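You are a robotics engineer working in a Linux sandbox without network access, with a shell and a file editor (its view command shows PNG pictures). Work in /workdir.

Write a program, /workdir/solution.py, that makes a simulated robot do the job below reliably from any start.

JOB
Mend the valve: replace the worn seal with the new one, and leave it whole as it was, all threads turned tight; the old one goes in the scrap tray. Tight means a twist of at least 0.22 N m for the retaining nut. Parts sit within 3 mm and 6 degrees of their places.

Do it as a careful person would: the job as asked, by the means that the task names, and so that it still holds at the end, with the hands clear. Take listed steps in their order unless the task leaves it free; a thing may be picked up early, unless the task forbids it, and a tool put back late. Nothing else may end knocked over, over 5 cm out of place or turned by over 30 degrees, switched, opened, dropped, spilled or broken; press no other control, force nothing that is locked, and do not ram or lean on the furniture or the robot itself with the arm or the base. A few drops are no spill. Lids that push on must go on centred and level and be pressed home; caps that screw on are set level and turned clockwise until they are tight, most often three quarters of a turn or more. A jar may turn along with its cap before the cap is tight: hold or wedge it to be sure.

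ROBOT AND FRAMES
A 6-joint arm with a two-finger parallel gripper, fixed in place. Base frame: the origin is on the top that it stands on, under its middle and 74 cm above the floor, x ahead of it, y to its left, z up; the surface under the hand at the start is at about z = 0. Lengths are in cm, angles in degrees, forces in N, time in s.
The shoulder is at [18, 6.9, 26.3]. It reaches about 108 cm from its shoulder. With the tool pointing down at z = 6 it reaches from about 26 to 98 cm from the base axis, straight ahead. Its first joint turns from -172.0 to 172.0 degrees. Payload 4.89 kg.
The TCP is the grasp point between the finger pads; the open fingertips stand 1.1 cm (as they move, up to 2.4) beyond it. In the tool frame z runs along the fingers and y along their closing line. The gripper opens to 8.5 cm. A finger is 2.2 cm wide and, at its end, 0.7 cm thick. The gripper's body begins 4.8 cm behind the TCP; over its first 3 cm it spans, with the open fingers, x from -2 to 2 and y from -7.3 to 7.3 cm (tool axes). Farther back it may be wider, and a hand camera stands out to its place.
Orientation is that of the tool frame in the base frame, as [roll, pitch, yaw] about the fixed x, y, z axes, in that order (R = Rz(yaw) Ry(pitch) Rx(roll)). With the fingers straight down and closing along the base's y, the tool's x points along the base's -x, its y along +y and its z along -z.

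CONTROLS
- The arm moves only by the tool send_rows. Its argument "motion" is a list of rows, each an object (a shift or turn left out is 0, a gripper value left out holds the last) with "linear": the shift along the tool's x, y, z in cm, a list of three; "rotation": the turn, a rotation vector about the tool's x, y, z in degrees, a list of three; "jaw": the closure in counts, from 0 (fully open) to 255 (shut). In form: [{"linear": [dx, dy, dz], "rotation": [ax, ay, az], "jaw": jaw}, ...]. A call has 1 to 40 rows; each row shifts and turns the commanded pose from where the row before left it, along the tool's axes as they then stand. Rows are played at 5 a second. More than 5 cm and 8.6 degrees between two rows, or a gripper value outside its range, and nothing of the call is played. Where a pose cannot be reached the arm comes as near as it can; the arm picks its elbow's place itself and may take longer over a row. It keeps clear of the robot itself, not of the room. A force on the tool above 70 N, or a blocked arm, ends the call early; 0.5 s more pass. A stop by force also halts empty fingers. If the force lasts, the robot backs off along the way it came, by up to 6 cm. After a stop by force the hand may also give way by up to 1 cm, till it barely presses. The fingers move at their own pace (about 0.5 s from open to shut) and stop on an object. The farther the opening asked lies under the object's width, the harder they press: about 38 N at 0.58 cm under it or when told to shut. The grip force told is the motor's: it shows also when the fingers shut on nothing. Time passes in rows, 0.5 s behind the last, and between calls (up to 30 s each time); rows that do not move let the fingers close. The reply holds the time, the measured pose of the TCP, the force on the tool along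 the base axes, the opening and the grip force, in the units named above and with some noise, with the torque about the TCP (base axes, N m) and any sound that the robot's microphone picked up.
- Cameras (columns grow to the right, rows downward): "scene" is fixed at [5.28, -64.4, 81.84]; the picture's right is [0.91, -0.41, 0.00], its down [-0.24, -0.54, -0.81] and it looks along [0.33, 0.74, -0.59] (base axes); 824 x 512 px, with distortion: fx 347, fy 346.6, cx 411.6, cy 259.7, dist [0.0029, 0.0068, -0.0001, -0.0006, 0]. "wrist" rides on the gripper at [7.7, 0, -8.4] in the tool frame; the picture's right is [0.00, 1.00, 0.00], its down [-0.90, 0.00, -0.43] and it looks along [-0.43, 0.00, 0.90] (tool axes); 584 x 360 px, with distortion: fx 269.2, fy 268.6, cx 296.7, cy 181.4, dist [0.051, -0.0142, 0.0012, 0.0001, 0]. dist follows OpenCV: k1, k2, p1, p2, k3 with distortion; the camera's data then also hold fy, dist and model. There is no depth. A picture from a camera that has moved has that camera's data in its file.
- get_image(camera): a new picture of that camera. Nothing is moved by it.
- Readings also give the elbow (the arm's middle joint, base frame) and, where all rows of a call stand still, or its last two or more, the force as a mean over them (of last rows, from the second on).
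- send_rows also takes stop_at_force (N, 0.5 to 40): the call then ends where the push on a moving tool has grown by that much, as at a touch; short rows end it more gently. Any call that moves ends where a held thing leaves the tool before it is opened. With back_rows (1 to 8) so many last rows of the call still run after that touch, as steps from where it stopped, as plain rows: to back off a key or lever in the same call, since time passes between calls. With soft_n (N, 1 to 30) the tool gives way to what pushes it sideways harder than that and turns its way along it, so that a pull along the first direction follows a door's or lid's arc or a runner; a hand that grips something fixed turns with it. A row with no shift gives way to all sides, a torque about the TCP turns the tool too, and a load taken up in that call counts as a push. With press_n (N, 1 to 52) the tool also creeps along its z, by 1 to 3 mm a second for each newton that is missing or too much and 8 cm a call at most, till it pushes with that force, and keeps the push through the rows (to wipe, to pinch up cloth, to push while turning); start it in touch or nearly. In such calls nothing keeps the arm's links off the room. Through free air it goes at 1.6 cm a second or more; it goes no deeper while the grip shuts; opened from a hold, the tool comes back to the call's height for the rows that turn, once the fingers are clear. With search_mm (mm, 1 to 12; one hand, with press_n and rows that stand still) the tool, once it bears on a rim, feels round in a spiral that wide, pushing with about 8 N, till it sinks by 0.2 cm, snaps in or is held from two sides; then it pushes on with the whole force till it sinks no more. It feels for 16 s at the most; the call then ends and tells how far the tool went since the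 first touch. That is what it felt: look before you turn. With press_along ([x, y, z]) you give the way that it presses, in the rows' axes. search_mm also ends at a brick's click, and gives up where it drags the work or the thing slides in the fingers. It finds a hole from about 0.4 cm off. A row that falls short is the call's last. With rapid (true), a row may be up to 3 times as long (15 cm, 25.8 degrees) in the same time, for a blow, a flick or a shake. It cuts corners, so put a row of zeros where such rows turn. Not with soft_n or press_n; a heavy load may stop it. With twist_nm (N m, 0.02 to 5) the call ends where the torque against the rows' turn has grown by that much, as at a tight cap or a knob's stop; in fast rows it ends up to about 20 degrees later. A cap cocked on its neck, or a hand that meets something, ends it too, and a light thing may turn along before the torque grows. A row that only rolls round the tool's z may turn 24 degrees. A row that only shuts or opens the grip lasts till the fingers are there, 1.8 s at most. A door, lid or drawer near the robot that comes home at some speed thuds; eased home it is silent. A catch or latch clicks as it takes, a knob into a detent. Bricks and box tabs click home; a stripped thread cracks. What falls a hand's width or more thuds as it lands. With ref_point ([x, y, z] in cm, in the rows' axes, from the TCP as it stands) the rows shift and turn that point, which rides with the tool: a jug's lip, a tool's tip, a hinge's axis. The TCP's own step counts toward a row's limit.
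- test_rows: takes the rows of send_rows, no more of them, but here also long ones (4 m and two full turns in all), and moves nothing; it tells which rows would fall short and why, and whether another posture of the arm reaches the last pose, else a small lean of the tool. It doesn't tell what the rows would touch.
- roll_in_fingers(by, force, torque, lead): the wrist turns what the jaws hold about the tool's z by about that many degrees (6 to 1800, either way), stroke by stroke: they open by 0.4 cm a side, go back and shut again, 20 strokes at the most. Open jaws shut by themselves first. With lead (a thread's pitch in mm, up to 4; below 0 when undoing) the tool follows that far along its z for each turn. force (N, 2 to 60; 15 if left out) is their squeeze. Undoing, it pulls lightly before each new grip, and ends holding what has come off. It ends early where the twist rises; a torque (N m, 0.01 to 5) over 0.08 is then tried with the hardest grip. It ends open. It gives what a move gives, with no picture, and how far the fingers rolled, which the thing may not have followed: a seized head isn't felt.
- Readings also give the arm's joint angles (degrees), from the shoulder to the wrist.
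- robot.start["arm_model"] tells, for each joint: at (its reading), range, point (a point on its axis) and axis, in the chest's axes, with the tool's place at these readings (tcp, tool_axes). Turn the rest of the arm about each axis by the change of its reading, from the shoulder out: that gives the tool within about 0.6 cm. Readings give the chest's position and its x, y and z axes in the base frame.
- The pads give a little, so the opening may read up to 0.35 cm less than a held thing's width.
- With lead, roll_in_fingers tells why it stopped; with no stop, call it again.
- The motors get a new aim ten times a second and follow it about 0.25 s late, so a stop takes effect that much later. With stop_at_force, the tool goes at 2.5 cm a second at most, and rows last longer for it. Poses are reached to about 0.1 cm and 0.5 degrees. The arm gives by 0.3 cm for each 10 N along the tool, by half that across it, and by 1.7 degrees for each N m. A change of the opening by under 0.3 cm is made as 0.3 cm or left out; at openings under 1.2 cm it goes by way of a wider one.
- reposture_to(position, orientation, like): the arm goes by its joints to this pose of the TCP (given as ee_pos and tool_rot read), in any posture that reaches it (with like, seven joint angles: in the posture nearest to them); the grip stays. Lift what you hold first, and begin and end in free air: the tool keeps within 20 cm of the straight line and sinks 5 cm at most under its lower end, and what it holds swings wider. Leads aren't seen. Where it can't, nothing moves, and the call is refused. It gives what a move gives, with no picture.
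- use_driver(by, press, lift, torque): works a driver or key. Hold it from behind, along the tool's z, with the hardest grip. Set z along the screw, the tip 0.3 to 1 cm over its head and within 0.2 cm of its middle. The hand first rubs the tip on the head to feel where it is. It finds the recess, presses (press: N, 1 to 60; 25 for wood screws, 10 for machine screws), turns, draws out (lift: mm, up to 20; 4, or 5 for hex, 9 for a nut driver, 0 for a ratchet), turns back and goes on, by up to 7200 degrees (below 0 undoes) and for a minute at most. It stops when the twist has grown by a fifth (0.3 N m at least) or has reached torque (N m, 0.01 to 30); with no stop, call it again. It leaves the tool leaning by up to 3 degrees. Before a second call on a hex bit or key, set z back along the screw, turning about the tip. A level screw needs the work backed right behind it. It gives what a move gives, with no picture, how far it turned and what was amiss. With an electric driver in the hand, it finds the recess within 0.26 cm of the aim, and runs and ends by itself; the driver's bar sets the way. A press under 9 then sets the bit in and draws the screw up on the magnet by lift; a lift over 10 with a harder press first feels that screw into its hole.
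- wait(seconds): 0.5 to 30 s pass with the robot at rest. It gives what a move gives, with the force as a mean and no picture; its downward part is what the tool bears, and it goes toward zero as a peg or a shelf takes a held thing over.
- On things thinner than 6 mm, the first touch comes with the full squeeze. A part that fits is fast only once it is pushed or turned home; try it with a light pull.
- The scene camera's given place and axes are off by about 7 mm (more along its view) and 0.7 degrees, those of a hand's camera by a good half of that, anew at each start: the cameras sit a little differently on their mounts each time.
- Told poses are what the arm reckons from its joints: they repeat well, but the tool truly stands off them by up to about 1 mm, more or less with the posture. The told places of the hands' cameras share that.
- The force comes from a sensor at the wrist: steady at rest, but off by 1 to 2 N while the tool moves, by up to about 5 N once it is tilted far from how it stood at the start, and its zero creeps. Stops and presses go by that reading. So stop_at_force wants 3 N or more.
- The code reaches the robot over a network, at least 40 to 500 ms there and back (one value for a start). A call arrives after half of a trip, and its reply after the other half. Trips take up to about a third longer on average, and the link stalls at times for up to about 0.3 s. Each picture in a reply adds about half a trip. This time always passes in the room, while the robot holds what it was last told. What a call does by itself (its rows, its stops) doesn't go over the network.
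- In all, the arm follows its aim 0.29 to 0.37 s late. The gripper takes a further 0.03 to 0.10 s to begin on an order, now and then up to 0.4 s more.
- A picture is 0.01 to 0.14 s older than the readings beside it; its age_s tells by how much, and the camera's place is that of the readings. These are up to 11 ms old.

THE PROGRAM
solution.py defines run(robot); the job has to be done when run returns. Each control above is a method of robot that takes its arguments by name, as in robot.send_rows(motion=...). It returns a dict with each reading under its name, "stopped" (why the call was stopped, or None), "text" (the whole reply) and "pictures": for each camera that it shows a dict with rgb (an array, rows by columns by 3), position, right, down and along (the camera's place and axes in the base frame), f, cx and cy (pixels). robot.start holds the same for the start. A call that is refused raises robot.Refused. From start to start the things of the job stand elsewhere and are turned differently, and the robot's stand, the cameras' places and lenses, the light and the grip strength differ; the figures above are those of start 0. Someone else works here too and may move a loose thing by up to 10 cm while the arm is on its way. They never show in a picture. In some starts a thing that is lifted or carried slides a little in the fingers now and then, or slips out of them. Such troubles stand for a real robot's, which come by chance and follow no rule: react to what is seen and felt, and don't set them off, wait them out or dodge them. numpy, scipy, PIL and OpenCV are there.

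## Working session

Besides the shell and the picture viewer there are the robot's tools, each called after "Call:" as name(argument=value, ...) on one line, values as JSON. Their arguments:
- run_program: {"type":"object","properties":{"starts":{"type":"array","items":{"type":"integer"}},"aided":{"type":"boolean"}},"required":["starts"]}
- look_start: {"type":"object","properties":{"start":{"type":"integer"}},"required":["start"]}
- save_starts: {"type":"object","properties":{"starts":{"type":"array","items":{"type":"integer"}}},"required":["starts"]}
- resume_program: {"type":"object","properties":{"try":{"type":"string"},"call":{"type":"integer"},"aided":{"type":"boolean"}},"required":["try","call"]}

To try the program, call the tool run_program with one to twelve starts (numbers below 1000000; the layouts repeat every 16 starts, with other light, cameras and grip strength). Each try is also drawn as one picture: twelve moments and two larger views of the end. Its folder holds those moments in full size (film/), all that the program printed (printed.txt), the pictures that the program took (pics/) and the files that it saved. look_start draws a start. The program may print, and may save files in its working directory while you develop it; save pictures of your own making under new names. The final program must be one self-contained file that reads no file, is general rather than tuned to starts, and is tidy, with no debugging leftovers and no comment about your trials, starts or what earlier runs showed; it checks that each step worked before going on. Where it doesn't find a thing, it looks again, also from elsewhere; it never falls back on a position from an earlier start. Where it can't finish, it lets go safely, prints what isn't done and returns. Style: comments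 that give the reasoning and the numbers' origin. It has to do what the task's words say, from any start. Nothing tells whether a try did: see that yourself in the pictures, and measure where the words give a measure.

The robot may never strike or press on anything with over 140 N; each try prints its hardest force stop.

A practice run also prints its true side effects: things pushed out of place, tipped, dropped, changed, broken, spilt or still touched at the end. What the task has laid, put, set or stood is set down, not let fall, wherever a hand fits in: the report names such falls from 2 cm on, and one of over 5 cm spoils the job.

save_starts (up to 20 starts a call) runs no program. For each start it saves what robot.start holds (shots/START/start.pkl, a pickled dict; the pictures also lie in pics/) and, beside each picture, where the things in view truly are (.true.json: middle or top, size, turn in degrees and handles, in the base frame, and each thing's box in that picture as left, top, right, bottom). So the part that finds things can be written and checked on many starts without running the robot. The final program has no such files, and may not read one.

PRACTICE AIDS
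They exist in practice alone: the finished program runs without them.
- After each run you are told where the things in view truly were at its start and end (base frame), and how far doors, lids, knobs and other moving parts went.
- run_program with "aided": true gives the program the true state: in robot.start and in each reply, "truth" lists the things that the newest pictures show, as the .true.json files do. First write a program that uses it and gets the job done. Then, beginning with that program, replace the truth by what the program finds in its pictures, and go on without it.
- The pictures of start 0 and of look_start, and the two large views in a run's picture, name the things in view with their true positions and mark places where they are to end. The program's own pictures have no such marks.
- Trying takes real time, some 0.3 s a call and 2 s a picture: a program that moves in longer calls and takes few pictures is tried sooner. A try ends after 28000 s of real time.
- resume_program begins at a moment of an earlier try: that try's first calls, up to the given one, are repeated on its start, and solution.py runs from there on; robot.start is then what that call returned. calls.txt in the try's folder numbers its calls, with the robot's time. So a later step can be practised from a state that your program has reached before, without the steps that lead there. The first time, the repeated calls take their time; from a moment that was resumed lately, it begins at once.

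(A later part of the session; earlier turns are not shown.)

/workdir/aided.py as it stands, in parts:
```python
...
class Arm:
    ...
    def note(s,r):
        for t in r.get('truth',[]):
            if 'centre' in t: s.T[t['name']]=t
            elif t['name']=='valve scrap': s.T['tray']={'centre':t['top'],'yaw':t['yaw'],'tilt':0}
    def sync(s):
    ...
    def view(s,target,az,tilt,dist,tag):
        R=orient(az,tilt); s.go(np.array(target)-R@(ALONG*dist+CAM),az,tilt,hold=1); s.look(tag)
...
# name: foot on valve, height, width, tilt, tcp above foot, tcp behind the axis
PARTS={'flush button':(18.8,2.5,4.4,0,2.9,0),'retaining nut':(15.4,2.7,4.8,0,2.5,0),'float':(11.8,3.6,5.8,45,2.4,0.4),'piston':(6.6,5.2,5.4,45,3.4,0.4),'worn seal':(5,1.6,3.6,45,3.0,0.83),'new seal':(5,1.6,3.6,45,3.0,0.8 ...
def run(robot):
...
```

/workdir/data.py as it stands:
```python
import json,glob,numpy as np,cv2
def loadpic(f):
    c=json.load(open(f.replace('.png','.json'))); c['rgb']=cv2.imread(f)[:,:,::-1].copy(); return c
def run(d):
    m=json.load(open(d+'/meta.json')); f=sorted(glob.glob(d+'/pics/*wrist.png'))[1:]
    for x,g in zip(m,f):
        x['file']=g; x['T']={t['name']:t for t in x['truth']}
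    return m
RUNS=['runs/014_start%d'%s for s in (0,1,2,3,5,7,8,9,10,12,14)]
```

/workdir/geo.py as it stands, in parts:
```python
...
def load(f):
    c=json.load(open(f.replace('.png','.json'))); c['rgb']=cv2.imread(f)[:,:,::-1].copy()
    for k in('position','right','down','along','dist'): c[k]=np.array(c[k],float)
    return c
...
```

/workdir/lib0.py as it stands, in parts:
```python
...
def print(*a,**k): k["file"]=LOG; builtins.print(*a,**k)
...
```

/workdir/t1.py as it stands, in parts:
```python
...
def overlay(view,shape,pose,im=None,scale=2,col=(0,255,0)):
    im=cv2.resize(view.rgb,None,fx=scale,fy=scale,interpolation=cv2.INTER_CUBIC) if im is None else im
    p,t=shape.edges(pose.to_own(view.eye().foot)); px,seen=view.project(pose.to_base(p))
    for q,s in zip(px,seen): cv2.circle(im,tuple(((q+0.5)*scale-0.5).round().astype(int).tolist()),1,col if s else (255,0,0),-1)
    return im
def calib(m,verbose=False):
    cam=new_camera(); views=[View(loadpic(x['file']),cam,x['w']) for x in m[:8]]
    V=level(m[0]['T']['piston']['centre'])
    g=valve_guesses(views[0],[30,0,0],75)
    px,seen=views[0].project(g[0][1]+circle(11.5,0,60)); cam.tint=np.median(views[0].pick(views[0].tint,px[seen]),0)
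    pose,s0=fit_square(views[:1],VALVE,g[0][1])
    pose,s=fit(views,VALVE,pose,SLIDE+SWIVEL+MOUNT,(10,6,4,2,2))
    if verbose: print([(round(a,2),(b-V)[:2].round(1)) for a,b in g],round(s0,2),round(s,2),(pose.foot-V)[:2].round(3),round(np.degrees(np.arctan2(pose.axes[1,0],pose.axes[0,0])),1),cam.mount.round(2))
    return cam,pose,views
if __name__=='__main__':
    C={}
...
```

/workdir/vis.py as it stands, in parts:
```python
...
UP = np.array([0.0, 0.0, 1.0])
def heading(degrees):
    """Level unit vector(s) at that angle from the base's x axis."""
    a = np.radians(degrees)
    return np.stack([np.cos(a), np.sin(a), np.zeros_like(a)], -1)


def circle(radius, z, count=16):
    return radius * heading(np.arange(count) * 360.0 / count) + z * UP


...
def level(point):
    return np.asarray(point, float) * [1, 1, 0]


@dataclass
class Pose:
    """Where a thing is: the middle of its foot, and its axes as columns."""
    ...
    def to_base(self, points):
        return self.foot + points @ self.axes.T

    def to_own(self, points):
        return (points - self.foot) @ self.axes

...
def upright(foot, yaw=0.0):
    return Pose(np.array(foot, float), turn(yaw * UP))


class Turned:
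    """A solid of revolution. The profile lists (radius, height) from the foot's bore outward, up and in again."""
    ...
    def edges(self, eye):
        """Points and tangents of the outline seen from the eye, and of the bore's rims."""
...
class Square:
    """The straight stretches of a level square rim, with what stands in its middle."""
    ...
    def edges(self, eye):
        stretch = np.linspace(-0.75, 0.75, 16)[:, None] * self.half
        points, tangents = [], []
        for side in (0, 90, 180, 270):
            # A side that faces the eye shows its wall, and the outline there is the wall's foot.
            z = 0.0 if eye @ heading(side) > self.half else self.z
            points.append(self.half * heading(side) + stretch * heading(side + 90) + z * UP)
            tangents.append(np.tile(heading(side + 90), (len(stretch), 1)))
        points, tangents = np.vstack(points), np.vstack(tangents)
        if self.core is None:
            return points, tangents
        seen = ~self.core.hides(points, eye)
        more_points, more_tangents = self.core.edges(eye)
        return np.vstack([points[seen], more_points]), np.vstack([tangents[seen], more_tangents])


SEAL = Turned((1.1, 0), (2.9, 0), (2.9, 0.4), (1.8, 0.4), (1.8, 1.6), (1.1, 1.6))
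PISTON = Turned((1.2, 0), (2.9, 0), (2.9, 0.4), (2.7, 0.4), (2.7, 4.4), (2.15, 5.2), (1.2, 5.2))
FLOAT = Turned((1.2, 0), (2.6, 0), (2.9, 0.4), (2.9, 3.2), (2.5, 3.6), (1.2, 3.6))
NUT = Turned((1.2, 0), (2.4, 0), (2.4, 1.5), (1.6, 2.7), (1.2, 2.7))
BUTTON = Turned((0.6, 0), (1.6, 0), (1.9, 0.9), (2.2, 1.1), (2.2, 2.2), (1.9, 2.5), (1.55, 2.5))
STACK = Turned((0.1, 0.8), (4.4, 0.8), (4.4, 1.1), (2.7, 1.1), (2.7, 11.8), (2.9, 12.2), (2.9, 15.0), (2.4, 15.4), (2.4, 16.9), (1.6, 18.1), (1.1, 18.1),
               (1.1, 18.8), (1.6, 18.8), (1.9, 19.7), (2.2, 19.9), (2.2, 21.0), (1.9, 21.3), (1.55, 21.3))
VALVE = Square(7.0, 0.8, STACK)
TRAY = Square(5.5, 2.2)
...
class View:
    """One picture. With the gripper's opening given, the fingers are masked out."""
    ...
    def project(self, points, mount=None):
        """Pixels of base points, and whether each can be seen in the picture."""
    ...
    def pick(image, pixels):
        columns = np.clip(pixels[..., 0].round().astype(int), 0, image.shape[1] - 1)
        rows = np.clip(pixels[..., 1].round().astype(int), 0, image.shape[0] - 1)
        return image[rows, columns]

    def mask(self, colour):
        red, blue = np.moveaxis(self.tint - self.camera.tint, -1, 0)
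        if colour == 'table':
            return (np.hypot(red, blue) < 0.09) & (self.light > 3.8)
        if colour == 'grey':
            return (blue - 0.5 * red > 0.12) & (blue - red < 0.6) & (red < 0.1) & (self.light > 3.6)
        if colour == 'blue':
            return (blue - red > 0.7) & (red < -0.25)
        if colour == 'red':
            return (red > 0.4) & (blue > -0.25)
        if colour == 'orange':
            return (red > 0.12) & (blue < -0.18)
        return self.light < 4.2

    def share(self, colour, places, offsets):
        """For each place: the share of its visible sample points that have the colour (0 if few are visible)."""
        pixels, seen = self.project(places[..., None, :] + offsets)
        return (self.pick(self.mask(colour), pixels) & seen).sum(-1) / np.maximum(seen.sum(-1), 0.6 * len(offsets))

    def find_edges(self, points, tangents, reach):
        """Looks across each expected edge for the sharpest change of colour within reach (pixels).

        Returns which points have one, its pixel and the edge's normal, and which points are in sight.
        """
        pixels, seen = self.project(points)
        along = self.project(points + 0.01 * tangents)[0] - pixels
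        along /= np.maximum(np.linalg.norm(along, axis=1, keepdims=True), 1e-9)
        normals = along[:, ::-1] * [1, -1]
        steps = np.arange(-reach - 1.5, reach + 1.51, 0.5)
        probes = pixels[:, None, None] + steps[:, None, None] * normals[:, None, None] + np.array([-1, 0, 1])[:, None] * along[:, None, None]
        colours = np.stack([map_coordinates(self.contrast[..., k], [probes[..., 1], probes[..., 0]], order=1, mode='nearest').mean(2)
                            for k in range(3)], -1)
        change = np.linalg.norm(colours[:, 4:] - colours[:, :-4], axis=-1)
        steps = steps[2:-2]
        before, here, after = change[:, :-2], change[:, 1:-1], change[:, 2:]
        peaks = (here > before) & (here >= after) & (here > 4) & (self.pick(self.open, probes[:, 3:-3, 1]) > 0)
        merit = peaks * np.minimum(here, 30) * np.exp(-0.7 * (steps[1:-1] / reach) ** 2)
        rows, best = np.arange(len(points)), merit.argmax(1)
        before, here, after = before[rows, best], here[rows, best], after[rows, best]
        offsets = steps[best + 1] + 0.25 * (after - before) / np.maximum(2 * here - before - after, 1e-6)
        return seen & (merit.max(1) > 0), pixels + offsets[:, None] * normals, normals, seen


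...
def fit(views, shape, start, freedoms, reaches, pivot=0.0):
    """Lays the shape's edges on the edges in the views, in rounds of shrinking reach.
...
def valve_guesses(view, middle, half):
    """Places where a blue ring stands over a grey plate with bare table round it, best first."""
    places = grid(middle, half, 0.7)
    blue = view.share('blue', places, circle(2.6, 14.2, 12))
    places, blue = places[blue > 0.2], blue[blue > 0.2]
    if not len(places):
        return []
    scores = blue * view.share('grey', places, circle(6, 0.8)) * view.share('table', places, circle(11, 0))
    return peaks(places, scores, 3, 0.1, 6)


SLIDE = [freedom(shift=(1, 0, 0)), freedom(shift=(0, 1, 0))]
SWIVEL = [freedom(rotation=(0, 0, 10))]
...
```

View /workdir/v/a.png

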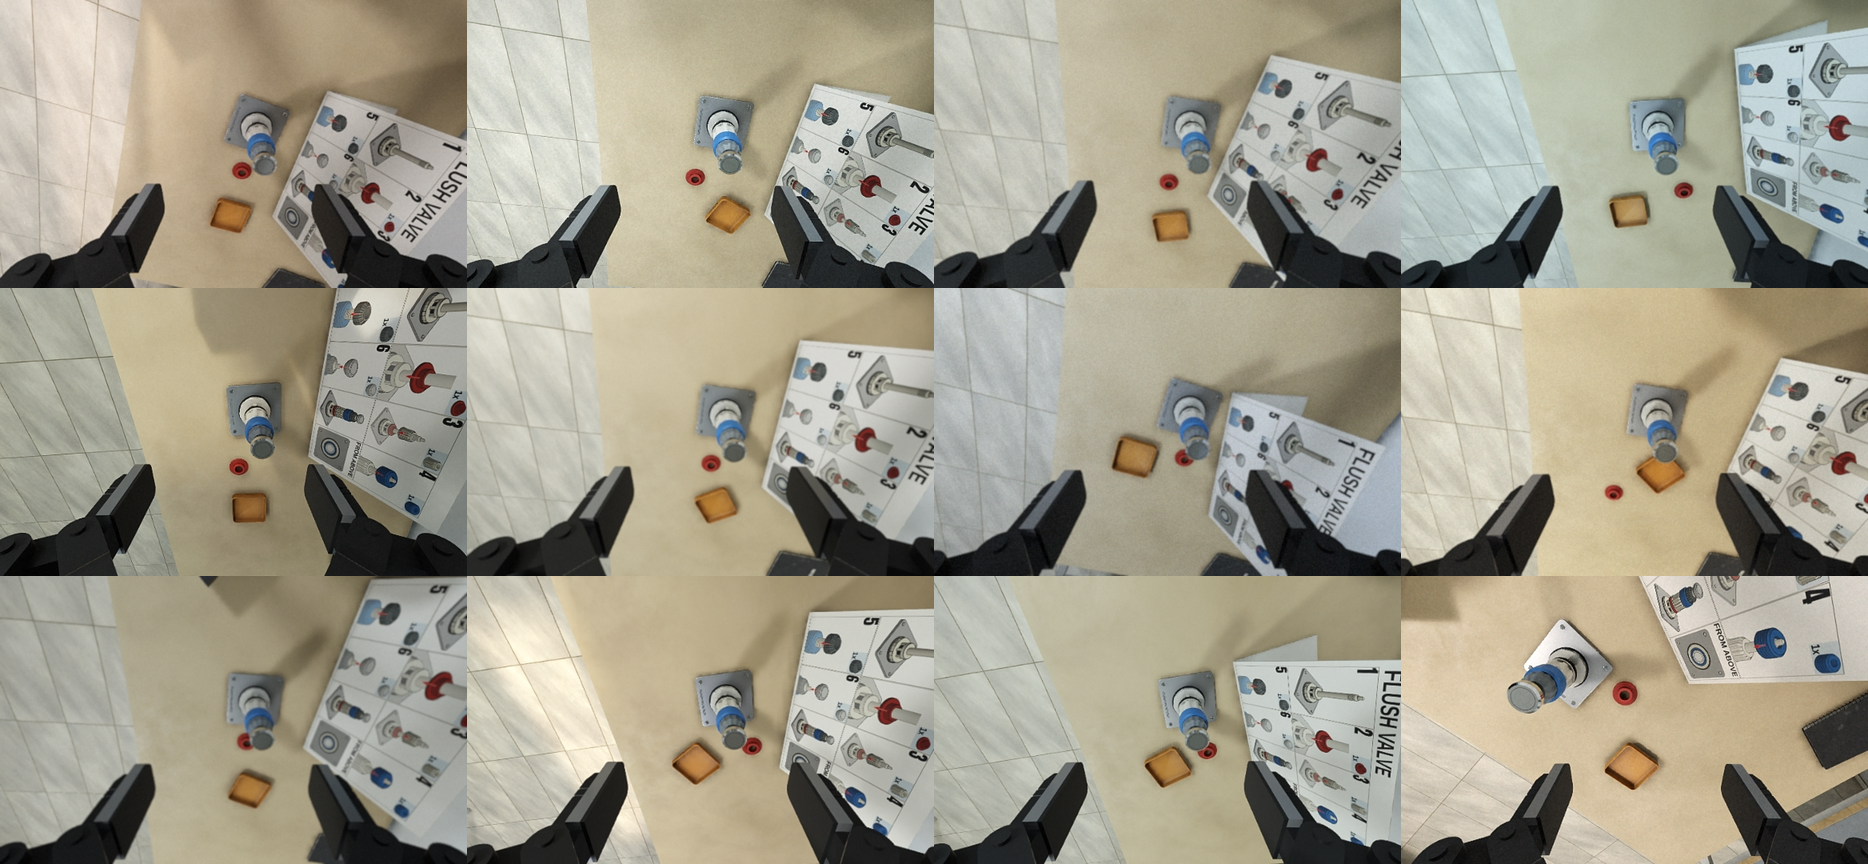

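```bash
cd /workdir; python3 - <<'E'
s=open('vis.py').read()
a=s.index("    def mask(self, colour):"); b=s.index("    def find_edges")
s=s[:a]+'''    def share(self, colour, places, offsets, table=None):
        """For each place: the share of its sample points that show the colour (less if few are in sight)."""
        pixels, seen = self.project(places[..., None, :] + offsets)
        tint = self.pick(self.tint, pixels) - (self.camera.tint if table is None else table[..., None, :])
        matches = COLOURS[colour](tint[..., 0], tint[..., 1], self.pick(self.light, pixels))
        return (matches & seen).sum(-1) / np.maximum(seen.sum(-1), 0.6 * len(offsets))

    def tint_round(self, places):
        """The tint of the ground just outside a valve's plate at each of the places."""
        return np.median(self.pick(self.tint, self.project(places[..., None, :] + circle(11, 0, 24))[0]), axis=-2)

'''+s[b:]
s=s.replace('''@dataclass
class Camera:''','''COLOURS = {
    'table': lambda red, blue, light: (np.hypot(red, blue) < 0.09) & (light > 3.8),
    'grey': lambda red, blue, light: (blue - 0.5 * red > 0.12) & (blue - red < 0.6) & (red < 0.1) & (light > 3.6),
    'blue': lambda red, blue, light: (blue - red > 0.7) & (red < -0.25),
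    'red': lambda red, blue, light: (red > 0.4) & (blue > -0.25),
    'orange': lambda red, blue, light: (red > 0.12) & (blue < -0.18),
    'black': lambda red, blue, light: light < 4.2,
}


@dataclass
class Camera:''')
s=s.replace('''    scores = blue * view.share('grey', places, circle(6, 0.8)) * view.share('table', places, circle(11, 0))
''','''    table = view.tint_round(places)
    scores = blue * view.share('grey', places, circle(6, 0.8), table) * view.share('table', places, circle(11, 0), table)
''')
open('vis.py','w').write(s)
s=open('t1.py').read()
s=s.replace("px,seen=views[0].project(g[0][1]+circle(11.5,0,60)); cam.tint=np.median(views[0].pick(views[0].tint,px[seen]),0)","cam.tint=views[0].tint_round(g[0][1])").replace("(round(a,2),(b-V)[:2].round(1))","(round(float(a),2),(b-V)[:2].round(1).tolist())")
open('t1.py','w').write(s)
E
python3 t1.py
```

```text
start0 [(0.44, [0.8, -0.4])] 0.68 0.69 [ 0.063 -0.006] 45.1 [-0.06  0.01 -0.56  0.37  0.1  -0.16]
start1 [(0.59, [-0.6, -0.6])] 0.7 0.73 [ 0.042 -0.006] -0.0 [ 0.51 -0.14 -0.22 -0.27 -0.13 -0.28]
start2 [(0.41, [-0.6, -0.6])] 0.57 0.65 [ 0.061 -0.054] 90.0 [-0.09  0.18 -0.22  0.13  0.42 -0.1 ]
start3 [(0.51, [0.1, -0.4])] 0.65 0.69 [0.118 0.069] 0.1 [ 0.06 -0.05 -0.25  0.15  0.16  0.01]
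start5 [(0.51, [-1.2, -0.4])] 0.68 0.69 [-0.037 -0.031] 0.2 [ 0.4   0.2  -0.33 -0.53  0.14 -0.09]
start7 [(0.55, [-0.7, 0.1])] 0.58 0.63 [ 0.048 -0.031] 0.1 [-0.29  0.28 -0.07  0.39  0.01 -0.02]
start8 [(0.51, [-0.7, -0.8])] 0.59 0.66 [ 0.009 -0.06 ] 0.0 [ 0.26  0.17  0.4  -0.29  0.24 -0.05]
start9 [(0.41, [-0.5, -0.6])] 0.63 0.66 [ 0.039 -0.014] 0.2 [0.18 0.05 0.54 0.2  0.12 0.21]
start10 [(0.51, [-0.5, -0.4])] 0.57 0.61 [ 0.013 -0.065] 45.0 [ 0.32 -0.24 -0.11 -0.19  0.2  -0.2 ]
start12 [(0.45, [-0.7, 0.4])] 0.67 0.7 [ 0.021 -0.044] 0.1 [-0.13  0.04  0.4  -0.19 -0.08 -0.2 ]
start14 [(0.38, [-0.6, -0.3])] 0.77 0.71 [0.036 0.003] 0.1 [ 0.3  -0.    0.21 -0.07  0.3   0.23]
0.6136558055877686
```

View /workdir/v/a.png

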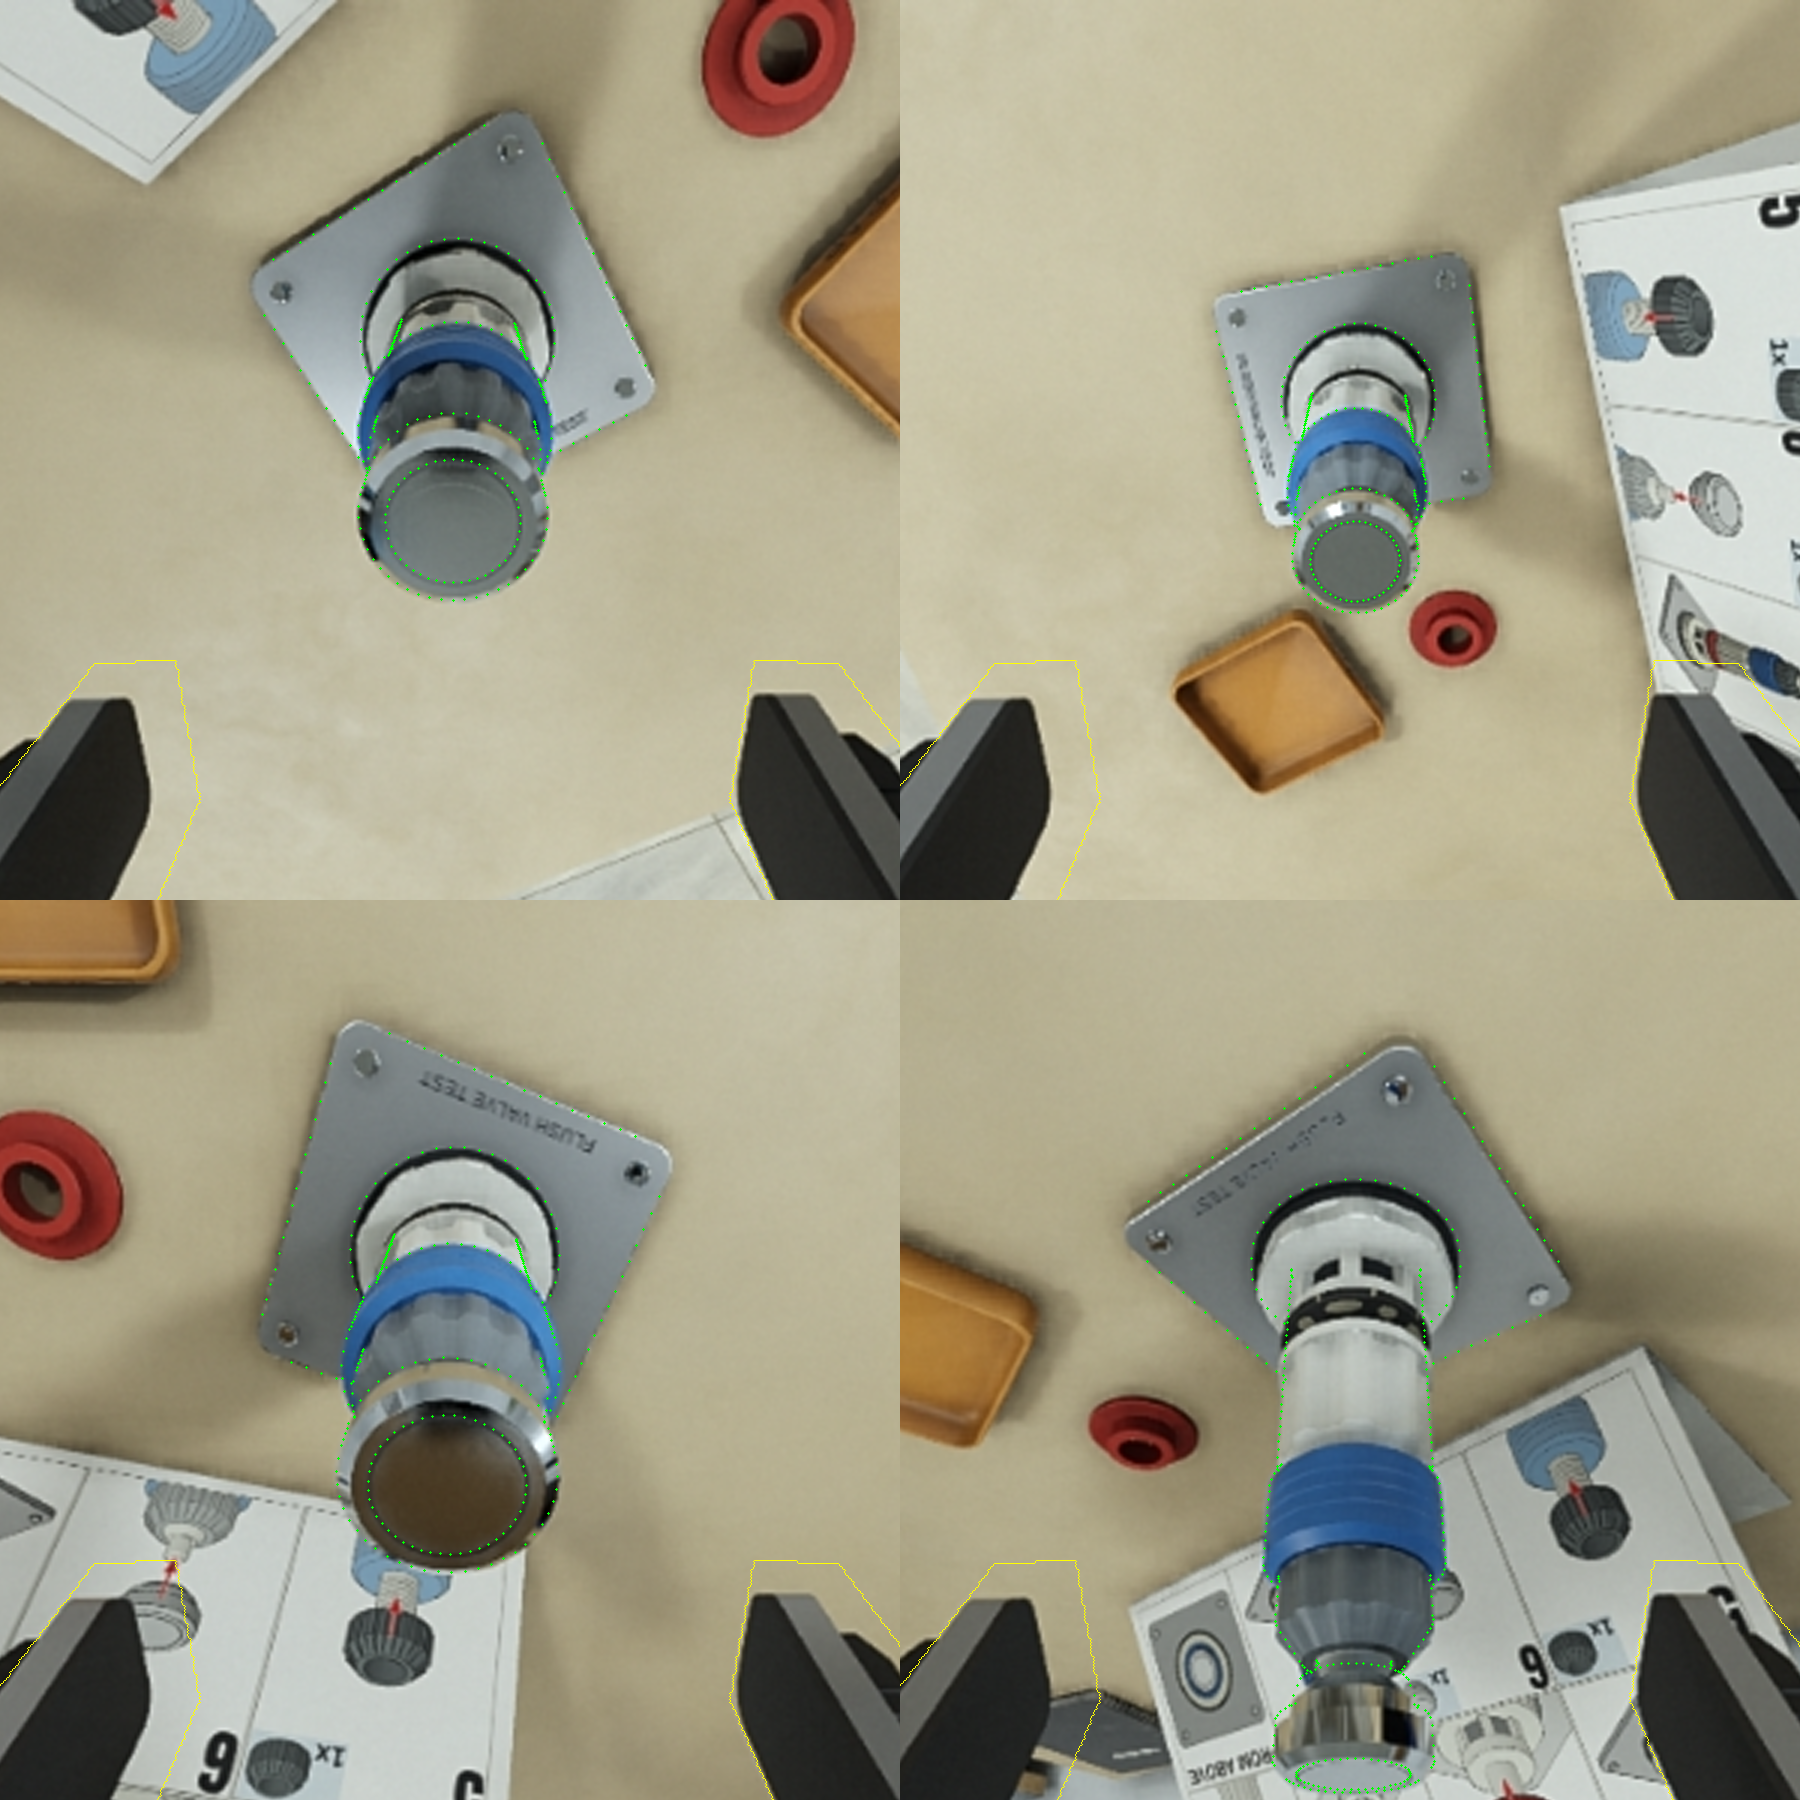

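```bash
cd /workdir; cat > t2.py <<'E'
from t1 import *
from collections import defaultdict
def collect(acc,view,shape,pose,reach=3):
    eye=pose.to_own(view.eye().foot); p,t=shape.edges(eye)
    f,px,n,seen=view.find_edges(pose.to_base(p),t@pose.axes.T,reach)
    uv=view.project(pose.to_base(p))[0]; res=((px-uv)*n).sum(1)
    r=np.hypot(p[:,0],p[:,1]); out=level(p)/r[:,None]
    sq=np.isclose(np.abs(p[:,:2]).max(1),getattr(shape,'half',-1)); 
    out[sq]=np.where(np.isclose(np.abs(p[sq]),getattr(shape,'half',-1)),np.sign(p[sq]),0)*[1,1,0]
    dr=((view.project(pose.to_base(p+0.01*out))[0]-uv)*n).sum(1)*100; dz=((view.project(pose.to_base(p+0.01*UP))[0]-uv)*n).sum(1)*100
    limb=np.abs(t[:,2])>1e-6
    for i in np.where(seen)[0]:
        if sq[i]: k=('sq',bool(eye@out[i]>shape.half),round(p[i,2],2))
        elif limb[i]:
            pr=(shape.core if hasattr(shape,'core') else shape).profile; j=np.searchsorted(pr[1:-1,1],p[i,2]); k=('limb',float(pr[j,1]),float(pr[j+1,1]))
        else: k=('rim',round(float(p[i,2]),2),round(float(r[i]),2))
        acc[k].append((f[i],res[i],dr[i],dz[i]))
def report(acc):
    for k in sorted(acc):
        a=np.array(acc[k],float); n=len(a); a=a[a[:,0]>0]
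        if len(a)<40: continue
        A=a[:,2:]; x=np.zeros(2)
        for _ in range(20):
            w=1/(1+((a[:,1]-A@x)/0.5)**2); x=np.linalg.solve((A.T*w)@A+np.eye(2)*20,(A.T*w)@a[:,1])
        print(k,n,'found %.2f dr %.2f dz %.2f  good %.2f -> %.2f'%(len(a)/n,*x,(abs(a[:,1])<0.7).sum()/n,(abs(a[:,1]-A@x)<0.7).sum()/n))
if __name__=='__main__':
    acc=defaultdict(list)
    for d in RUNS:
        cam,pose,views=calib(run(d))
        for v in views: collect(acc,v,VALVE,pose)
    report(acc)
E
python3 t2.py
```

```text
('limb', 1.1, 11.8) 3992 found 0.96 dr -0.03 dz -0.00  good 0.32 -> 0.32
('limb', 11.8, 12.2) 44 found 1.00 dr -0.04 dz 0.02  good 0.82 -> 0.98
('limb', 12.2, 15.0) 1386 found 1.00 dr 0.02 dz 0.00  good 0.94 -> 0.96
('limb', 15.4, 16.9) 770 found 0.99 dr 0.00 dz -0.00  good 0.73 -> 0.73
('limb', 16.9, 18.1) 110 found 0.97 dr 0.08 dz 0.05  good 0.29 -> 0.53
('limb', 18.8, 19.7) 66 found 0.94 dr -0.08 dz 0.03  good 0.26 -> 0.55
('limb', 19.9, 21.0) 616 found 1.00 dr -0.02 dz 0.00  good 0.70 -> 0.71
('rim', 0.8, 4.4) 1407 found 1.00 dr -0.04 dz 0.04  good 0.80 -> 0.88
('rim', 1.1, 2.7) 260 found 0.96 dr 0.09 dz -0.01  good 0.35 -> 0.39
('rim', 1.1, 4.4) 1756 found 0.98 dr -0.06 dz -0.20  good 0.39 -> 0.34
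('rim', 11.8, 2.7) 232 found 1.00 dr 0.04 dz 0.10  good 0.97 -> 0.97
('rim', 12.2, 2.9) 1374 found 1.00 dr -0.02 dz 0.04  good 0.96 -> 0.96
('rim', 15.0, 2.9) 1470 found 0.99 dr 0.02 dz -0.01  good 0.77 -> 0.79
('rim', 15.4, 2.4) 455 found 1.00 dr 0.00 dz 0.39  good 0.77 -> 0.80
('rim', 16.9, 2.4) 898 found 1.00 dr -0.03 dz 0.31  good 0.56 -> 0.60
('rim', 18.1, 1.1) 57 found 1.00 dr 0.04 dz 0.07  good 0.44 -> 0.81
('rim', 18.1, 1.6) 69 found 0.97 dr -0.03 dz 0.06  good 0.72 -> 0.78
('rim', 18.8, 1.6) 559 found 0.91 dr -0.00 dz 0.07  good 0.58 -> 0.59
('rim', 19.7, 1.9) 44 found 1.00 dr -0.12 dz -0.15  good 0.32 -> 0.45
('rim', 19.9, 2.2) 1476 found 0.98 dr -0.01 dz 0.15  good 0.49 -> 0.61
('rim', 21.0, 2.2) 2355 found 0.99 dr 0.01 dz -0.14  good 0.51 -> 0.57
('rim', 21.3, 1.55) 4224 found 0.88 dr 0.02 dz -0.09  good 0.13 -> 0.19
('rim', 21.3, 1.9) 233 found 0.99 dr -0.14 dz 0.08  good 0.54 -> 0.64
('sq', False, np.float64(0.8)) 3553 found 0.99 dr 0.03 dz -0.12  good 0.85 -> 0.86
('sq', True, np.float64(0.0)) 1248 found 1.00 dr 0.05 dz 0.60  good 0.75 -> 0.88
```

```bash
cd /workdir; python3 - <<'E'
s=open('vis.py').read()
s=s.replace('''            # A side that faces the eye shows its wall, and the outline there is the wall's foot.
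            z = 0.0 if eye @ heading(side) > self.half else self.z
''','').replace("heading(side + 90) + z * UP)","heading(side + 90) + self.z * UP)")
s=s.replace("Square(7.0, 0.8, STACK)","Square(7.02, 0.68, STACK)")
a=s.index("BUTTON = Turned"); b=s.index("VALVE = Square")
s=s[:a]+'''BUTTON = Turned((0.6, 0), (1.6, 0), (1.9, 0.9), (2.2, 1.2), (2.2, 2.1), (1.87, 2.5), (1.85, 2.5))
STACK = Turned((0.1, 0.8), (4.36, 0.8), (4.36, 0.9), (2.7, 0.9), (2.7, 11.85), (2.9, 12.2), (2.9, 15.0), (2.4, 15.4), (2.4, 17.1), (1.6, 18.15), (1.1, 18.15),
               (1.1, 18.8), (1.6, 18.8), (1.9, 19.7), (2.2, 20.0), (2.2, 20.9), (1.87, 21.3), (1.85, 21.3))
'''+s[b:]
open('vis.py','w').write(s)
E
python3 t1.py | cut -c1-120; cat > t3.py <<'E'
from t2 import *
SH={'new seal':SEAL,'piston':PISTON,'float':FLOAT,'retaining nut':NUT,'flush button':BUTTON,'worn seal':SEAL}
C=pickle.load(open('cal.pkl','rb'))
if __name__=='__main__':
  acc={k:defaultdict(list) for k in list(SH)+['tray']}; crops=defaultdict(list); err=defaultdict(list)
  for d in RUNS:
    if d.endswith('7'): continue
    cam=Camera(*C[d])
    for x in run(d):
        if not x['tag'].startswith(('pre','set','find','tray')): continue
        v=View(loadpic(x['file']),cam,x['w'])
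        for k,t in x['T'].items():
            if k=='valve scrap':
                if np.linalg.norm(v.eye().foot-t['top'])<50 and v.project(np.array(t['top']))[1]:
                    pose,s=fit([v],TRAY,upright(level(t['top']),t['yaw']),SLIDE+SWIVEL,(4,2)); collect(acc['tray'],v,TRAY,pose,4); err['tray',x['tag'][:3]].append([*(pose.foot-t['top'])[:2],s])
                continue
            if t['foot_top_z'][0]>0.1 or k==x['held'] or not x['tag'].endswith(k): continue
            P=level(t['centre']); pose,s=fit([v],SH[k],upright(P),SLIDE,(6,3,2)); collect(acc[k],v,SH[k],pose,3)
            err[k,x['tag'][:3]].append([*(pose.foot-P)[:2],s])
            if d.endswith(('t8','12')):
                c=((v.project(P+SH[k].height/2*UP)[0]+.5)*3).astype(int); im=np.pad(overlay(v,SH[k],pose,scale=3),((150,150),(150,150),(0,0))); crops[d].append(im[c[1]:c[1]+300,c[0]:c[0]+300])
  for k in acc: print(k); report(acc[k])
  for k in sorted(err): e=np.array(err[k]); print(k,len(e),'err',np.hypot(e[:,0],e[:,1]).mean().round(2),np.hypot(e[:,0],e[:,1]).max().round(2),'support',e[:,2].mean().round(2),e[:,2].min().round(2))
  ims=sum(crops.values(),[]); ims+=[0*ims[0]]*(-len(ims)%6)
  cv2.imwrite('v/a.png',np.vstack([np.hstack(ims[i:i+6]) for i in range(0,len(ims),6)])[:,:,::-1])
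E
python3 t3.py
```

```text
start0 [(0.44, [0.8, -0.4])] 0.78 0.8 [ 0.055 -0.004] 45.1 [-0.04 -0.03 -0.49  0.34  0.09 -0.17]
start1 [(0.59, [-0.6, -0.6])] 0.81 0.83 [ 0.03 -0.01] 89.9 [ 0.54 -0.18 -0.1  -0.28 -0.17 -0.29]
start2 [(0.41, [-0.6, -0.6])] 0.76 0.77 [ 0.043 -0.047] 90.0 [-0.1   0.15 -0.19  0.11  0.45 -0.12]
start3 [(0.51, [0.1, -0.4])] 0.83 0.8 [0.096 0.047] 0.1 [ 0.07 -0.11 -0.12  0.1   0.11  0.  ]
start5 [(0.51, [-1.2, -0.4])] 0.83 0.81 [-0.021 -0.005] -0.0 [ 0.44  0.3  -0.26 -0.4   0.12 -0.11]
start7 [(0.55, [-0.7, 0.1])] 0.71 0.74 [ 0.043 -0.029] 0.0 [-0.28  0.37 -0.12  0.47  0.    0.  ]
start8 [(0.51, [-0.7, -0.8])] 0.61 0.74 [ 0.004 -0.066] -0.0 [ 0.3   0.13  0.48 -0.33  0.18 -0.04]
start9 [(0.41, [-0.5, -0.6])] 0.75 0.77 [ 0.03  -0.025] 0.1 [0.21 0.06 0.62 0.24 0.06 0.27]
start10 [(0.51, [-0.5, -0.4])] 0.66 0.73 [-0.008 -0.064] 44.9 [ 0.3  -0.24  0.03 -0.15  0.2  -0.19]
start12 [(0.45, [-0.7, 0.4])] 0.79 0.8 [ 0.009 -0.053] 0.0 [-0.11 -0.04  0.51 -0.27 -0.12 -0.21]
start14 [(0.38, [-0.6, -0.3])] 0.81 0.8 [ 0.022 -0.012] 0.0 [ 0.32 -0.08  0.33 -0.15  0.26  0.28]
0.5664951801300049
new seal
('limb', 0.0, 0.4) 48 found 1.00 dr -0.02 dz 0.00  good 0.92 -> 0.96
('limb', 0.4, 1.6) 96 found 0.85 dr -0.06 dz -0.00  good 0.53 -> 0.60
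('rim', 0.0, 2.9) 251 found 0.98 dr -0.06 dz 0.06  good 0.40 -> 0.91
('rim', 0.4, 2.9) 260 found 1.00 dr -0.04 dz 0.02  good 0.99 -> 0.99
('rim', 1.6, 1.1) 576 found 1.00 dr 0.02 dz 0.00  good 0.95 -> 0.99
('rim', 1.6, 1.8) 311 found 0.82 dr -0.04 dz -0.05  good 0.37 -> 0.74
piston
('limb', 0.0, 0.4) 66 found 1.00 dr 0.03 dz -0.00  good 0.70 -> 0.77
('limb', 0.4, 4.4) 405 found 0.98 dr 0.03 dz 0.00  good 0.69 -> 0.80
('limb', 4.4, 5.2) 72 found 0.99 dr -0.02 dz -0.01  good 0.72 -> 0.86
('rim', 0.0, 2.9) 341 found 1.00 dr 0.00 dz 0.04  good 0.72 -> 0.82
('rim', 0.4, 2.7) 58 found 0.79 dr 0.05 dz 0.13  good 0.24 -> 0.52
('rim', 0.4, 2.9) 113 found 1.00 dr 0.00 dz 0.16  good 0.50 -> 0.72
('rim', 4.4, 2.7) 184 found 1.00 dr -0.04 dz -0.11  good 0.38 -> 0.56
('rim', 5.2, 1.2) 816 found 1.00 dr -0.06 dz -0.02  good 0.64 -> 0.97
('rim', 5.2, 2.15) 271 found 0.99 dr -0.05 dz 0.01  good 0.92 -> 0.92
float
('limb', 0.0, 0.4) 40 found 1.00 dr 0.02 dz -0.02  good 0.70 -> 1.00
('limb', 0.4, 3.2) 252 found 1.00 dr 0.02 dz -0.00  good 0.80 -> 0.94
('limb', 3.2, 3.6) 40 found 1.00 dr 0.00 dz 0.00  good 1.00 -> 1.00
('rim', 0.0, 2.6) 129 found 1.00 dr 0.17 dz 0.22  good 0.29 -> 0.98
('rim', 0.4, 2.9) 165 found 1.00 dr -0.02 dz -0.10  good 0.94 -> 0.99
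('rim', 3.2, 2.9) 172 found 1.00 dr -0.01 dz -0.02  good 1.00 -> 1.00
('rim', 3.6, 1.2) 672 found 1.00 dr -0.07 dz -0.01  good 0.59 -> 0.96
('rim', 3.6, 2.5) 206 found 1.00 dr 0.00 dz -0.00  good 1.00 -> 1.00
retaining nut
('limb', 0.0, 1.5) 140 found 0.96 dr 0.00 dz 0.00  good 0.79 -> 0.79
('rim', 0.0, 2.4) 275 found 1.00 dr -0.03 dz -0.09  good 0.82 -> 0.83
('rim', 1.5, 2.4) 397 found 1.00 dr 0.00 dz -0.06  good 0.49 -> 0.54
('rim', 2.7, 1.2) 672 found 1.00 dr -0.04 dz -0.06  good 0.53 -> 0.98
flush button
('limb', 1.2, 2.1) 108 found 1.00 dr 0.00 dz -0.00  good 0.97 -> 0.97
('rim', 1.2, 2.2) 358 found 0.94 dr -0.07 dz -0.15  good 0.51 -> 0.63
('rim', 2.1, 2.2) 506 found 0.96 dr 0.00 dz -0.13  good 0.36 -> 0.51
('rim', 2.5, 1.85) 864 found 0.99 dr 0.04 dz 0.02  good 0.57 -> 0.92
worn seal
tray
('sq', False, np.float64(2.2)) 1368 found 1.00 dr -0.01 dz -0.04  good 0.61 -> 0.67
('sq', True, np.float64(2.2)) 985 found 0.97 dr 0.00 dz 0.02  good 0.75 -> 0.76
('float', 'fin') 4 err 0.07 0.13 support 0.89 0.82
('float', 'pre') 4 err 0.06 0.1 support 0.91 0.89
('float', 'set') 6 err 0.07 0.16 support 0.89 0.86
('flush button', 'fin') 4 err 0.07 0.12 support 0.69 0.65
('flush button', 'pre') 4 err 0.07 0.08 support 0.7 0.62
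('flush button', 'set') 10 err 0.07 0.09 support 0.76 0.61
('new seal', 'fin') 6 err 0.08 0.14 support 0.92 0.89
('new seal', 'pre') 6 err 0.08 0.15 support 0.68 0.63
('piston', 'fin') 5 err 0.07 0.11 support 0.81 0.75
('piston', 'pre') 6 err 0.13 0.37 support 0.84 0.61
('piston', 'set') 6 err 0.11 0.2 support 0.85 0.78
('retaining nut', 'fin') 4 err 0.06 0.09 support 0.88 0.81
('retaining nut', 'pre') 4 err 0.09 0.12 support 0.71 0.6
('retaining nut', 'set') 6 err 0.06 0.12 support 0.75 0.67
('tray', 'fin') 10 err 0.29 0.41 support 0.79 0.6
('tray', 'pre') 12 err 0.3 0.45 support 0.71 0.48
('tray', 'set') 15 err 0.27 0.47 support 0.72 0.5
('tray', 'tra') 6 err 0.19 0.3 support 0.92 0.76
```

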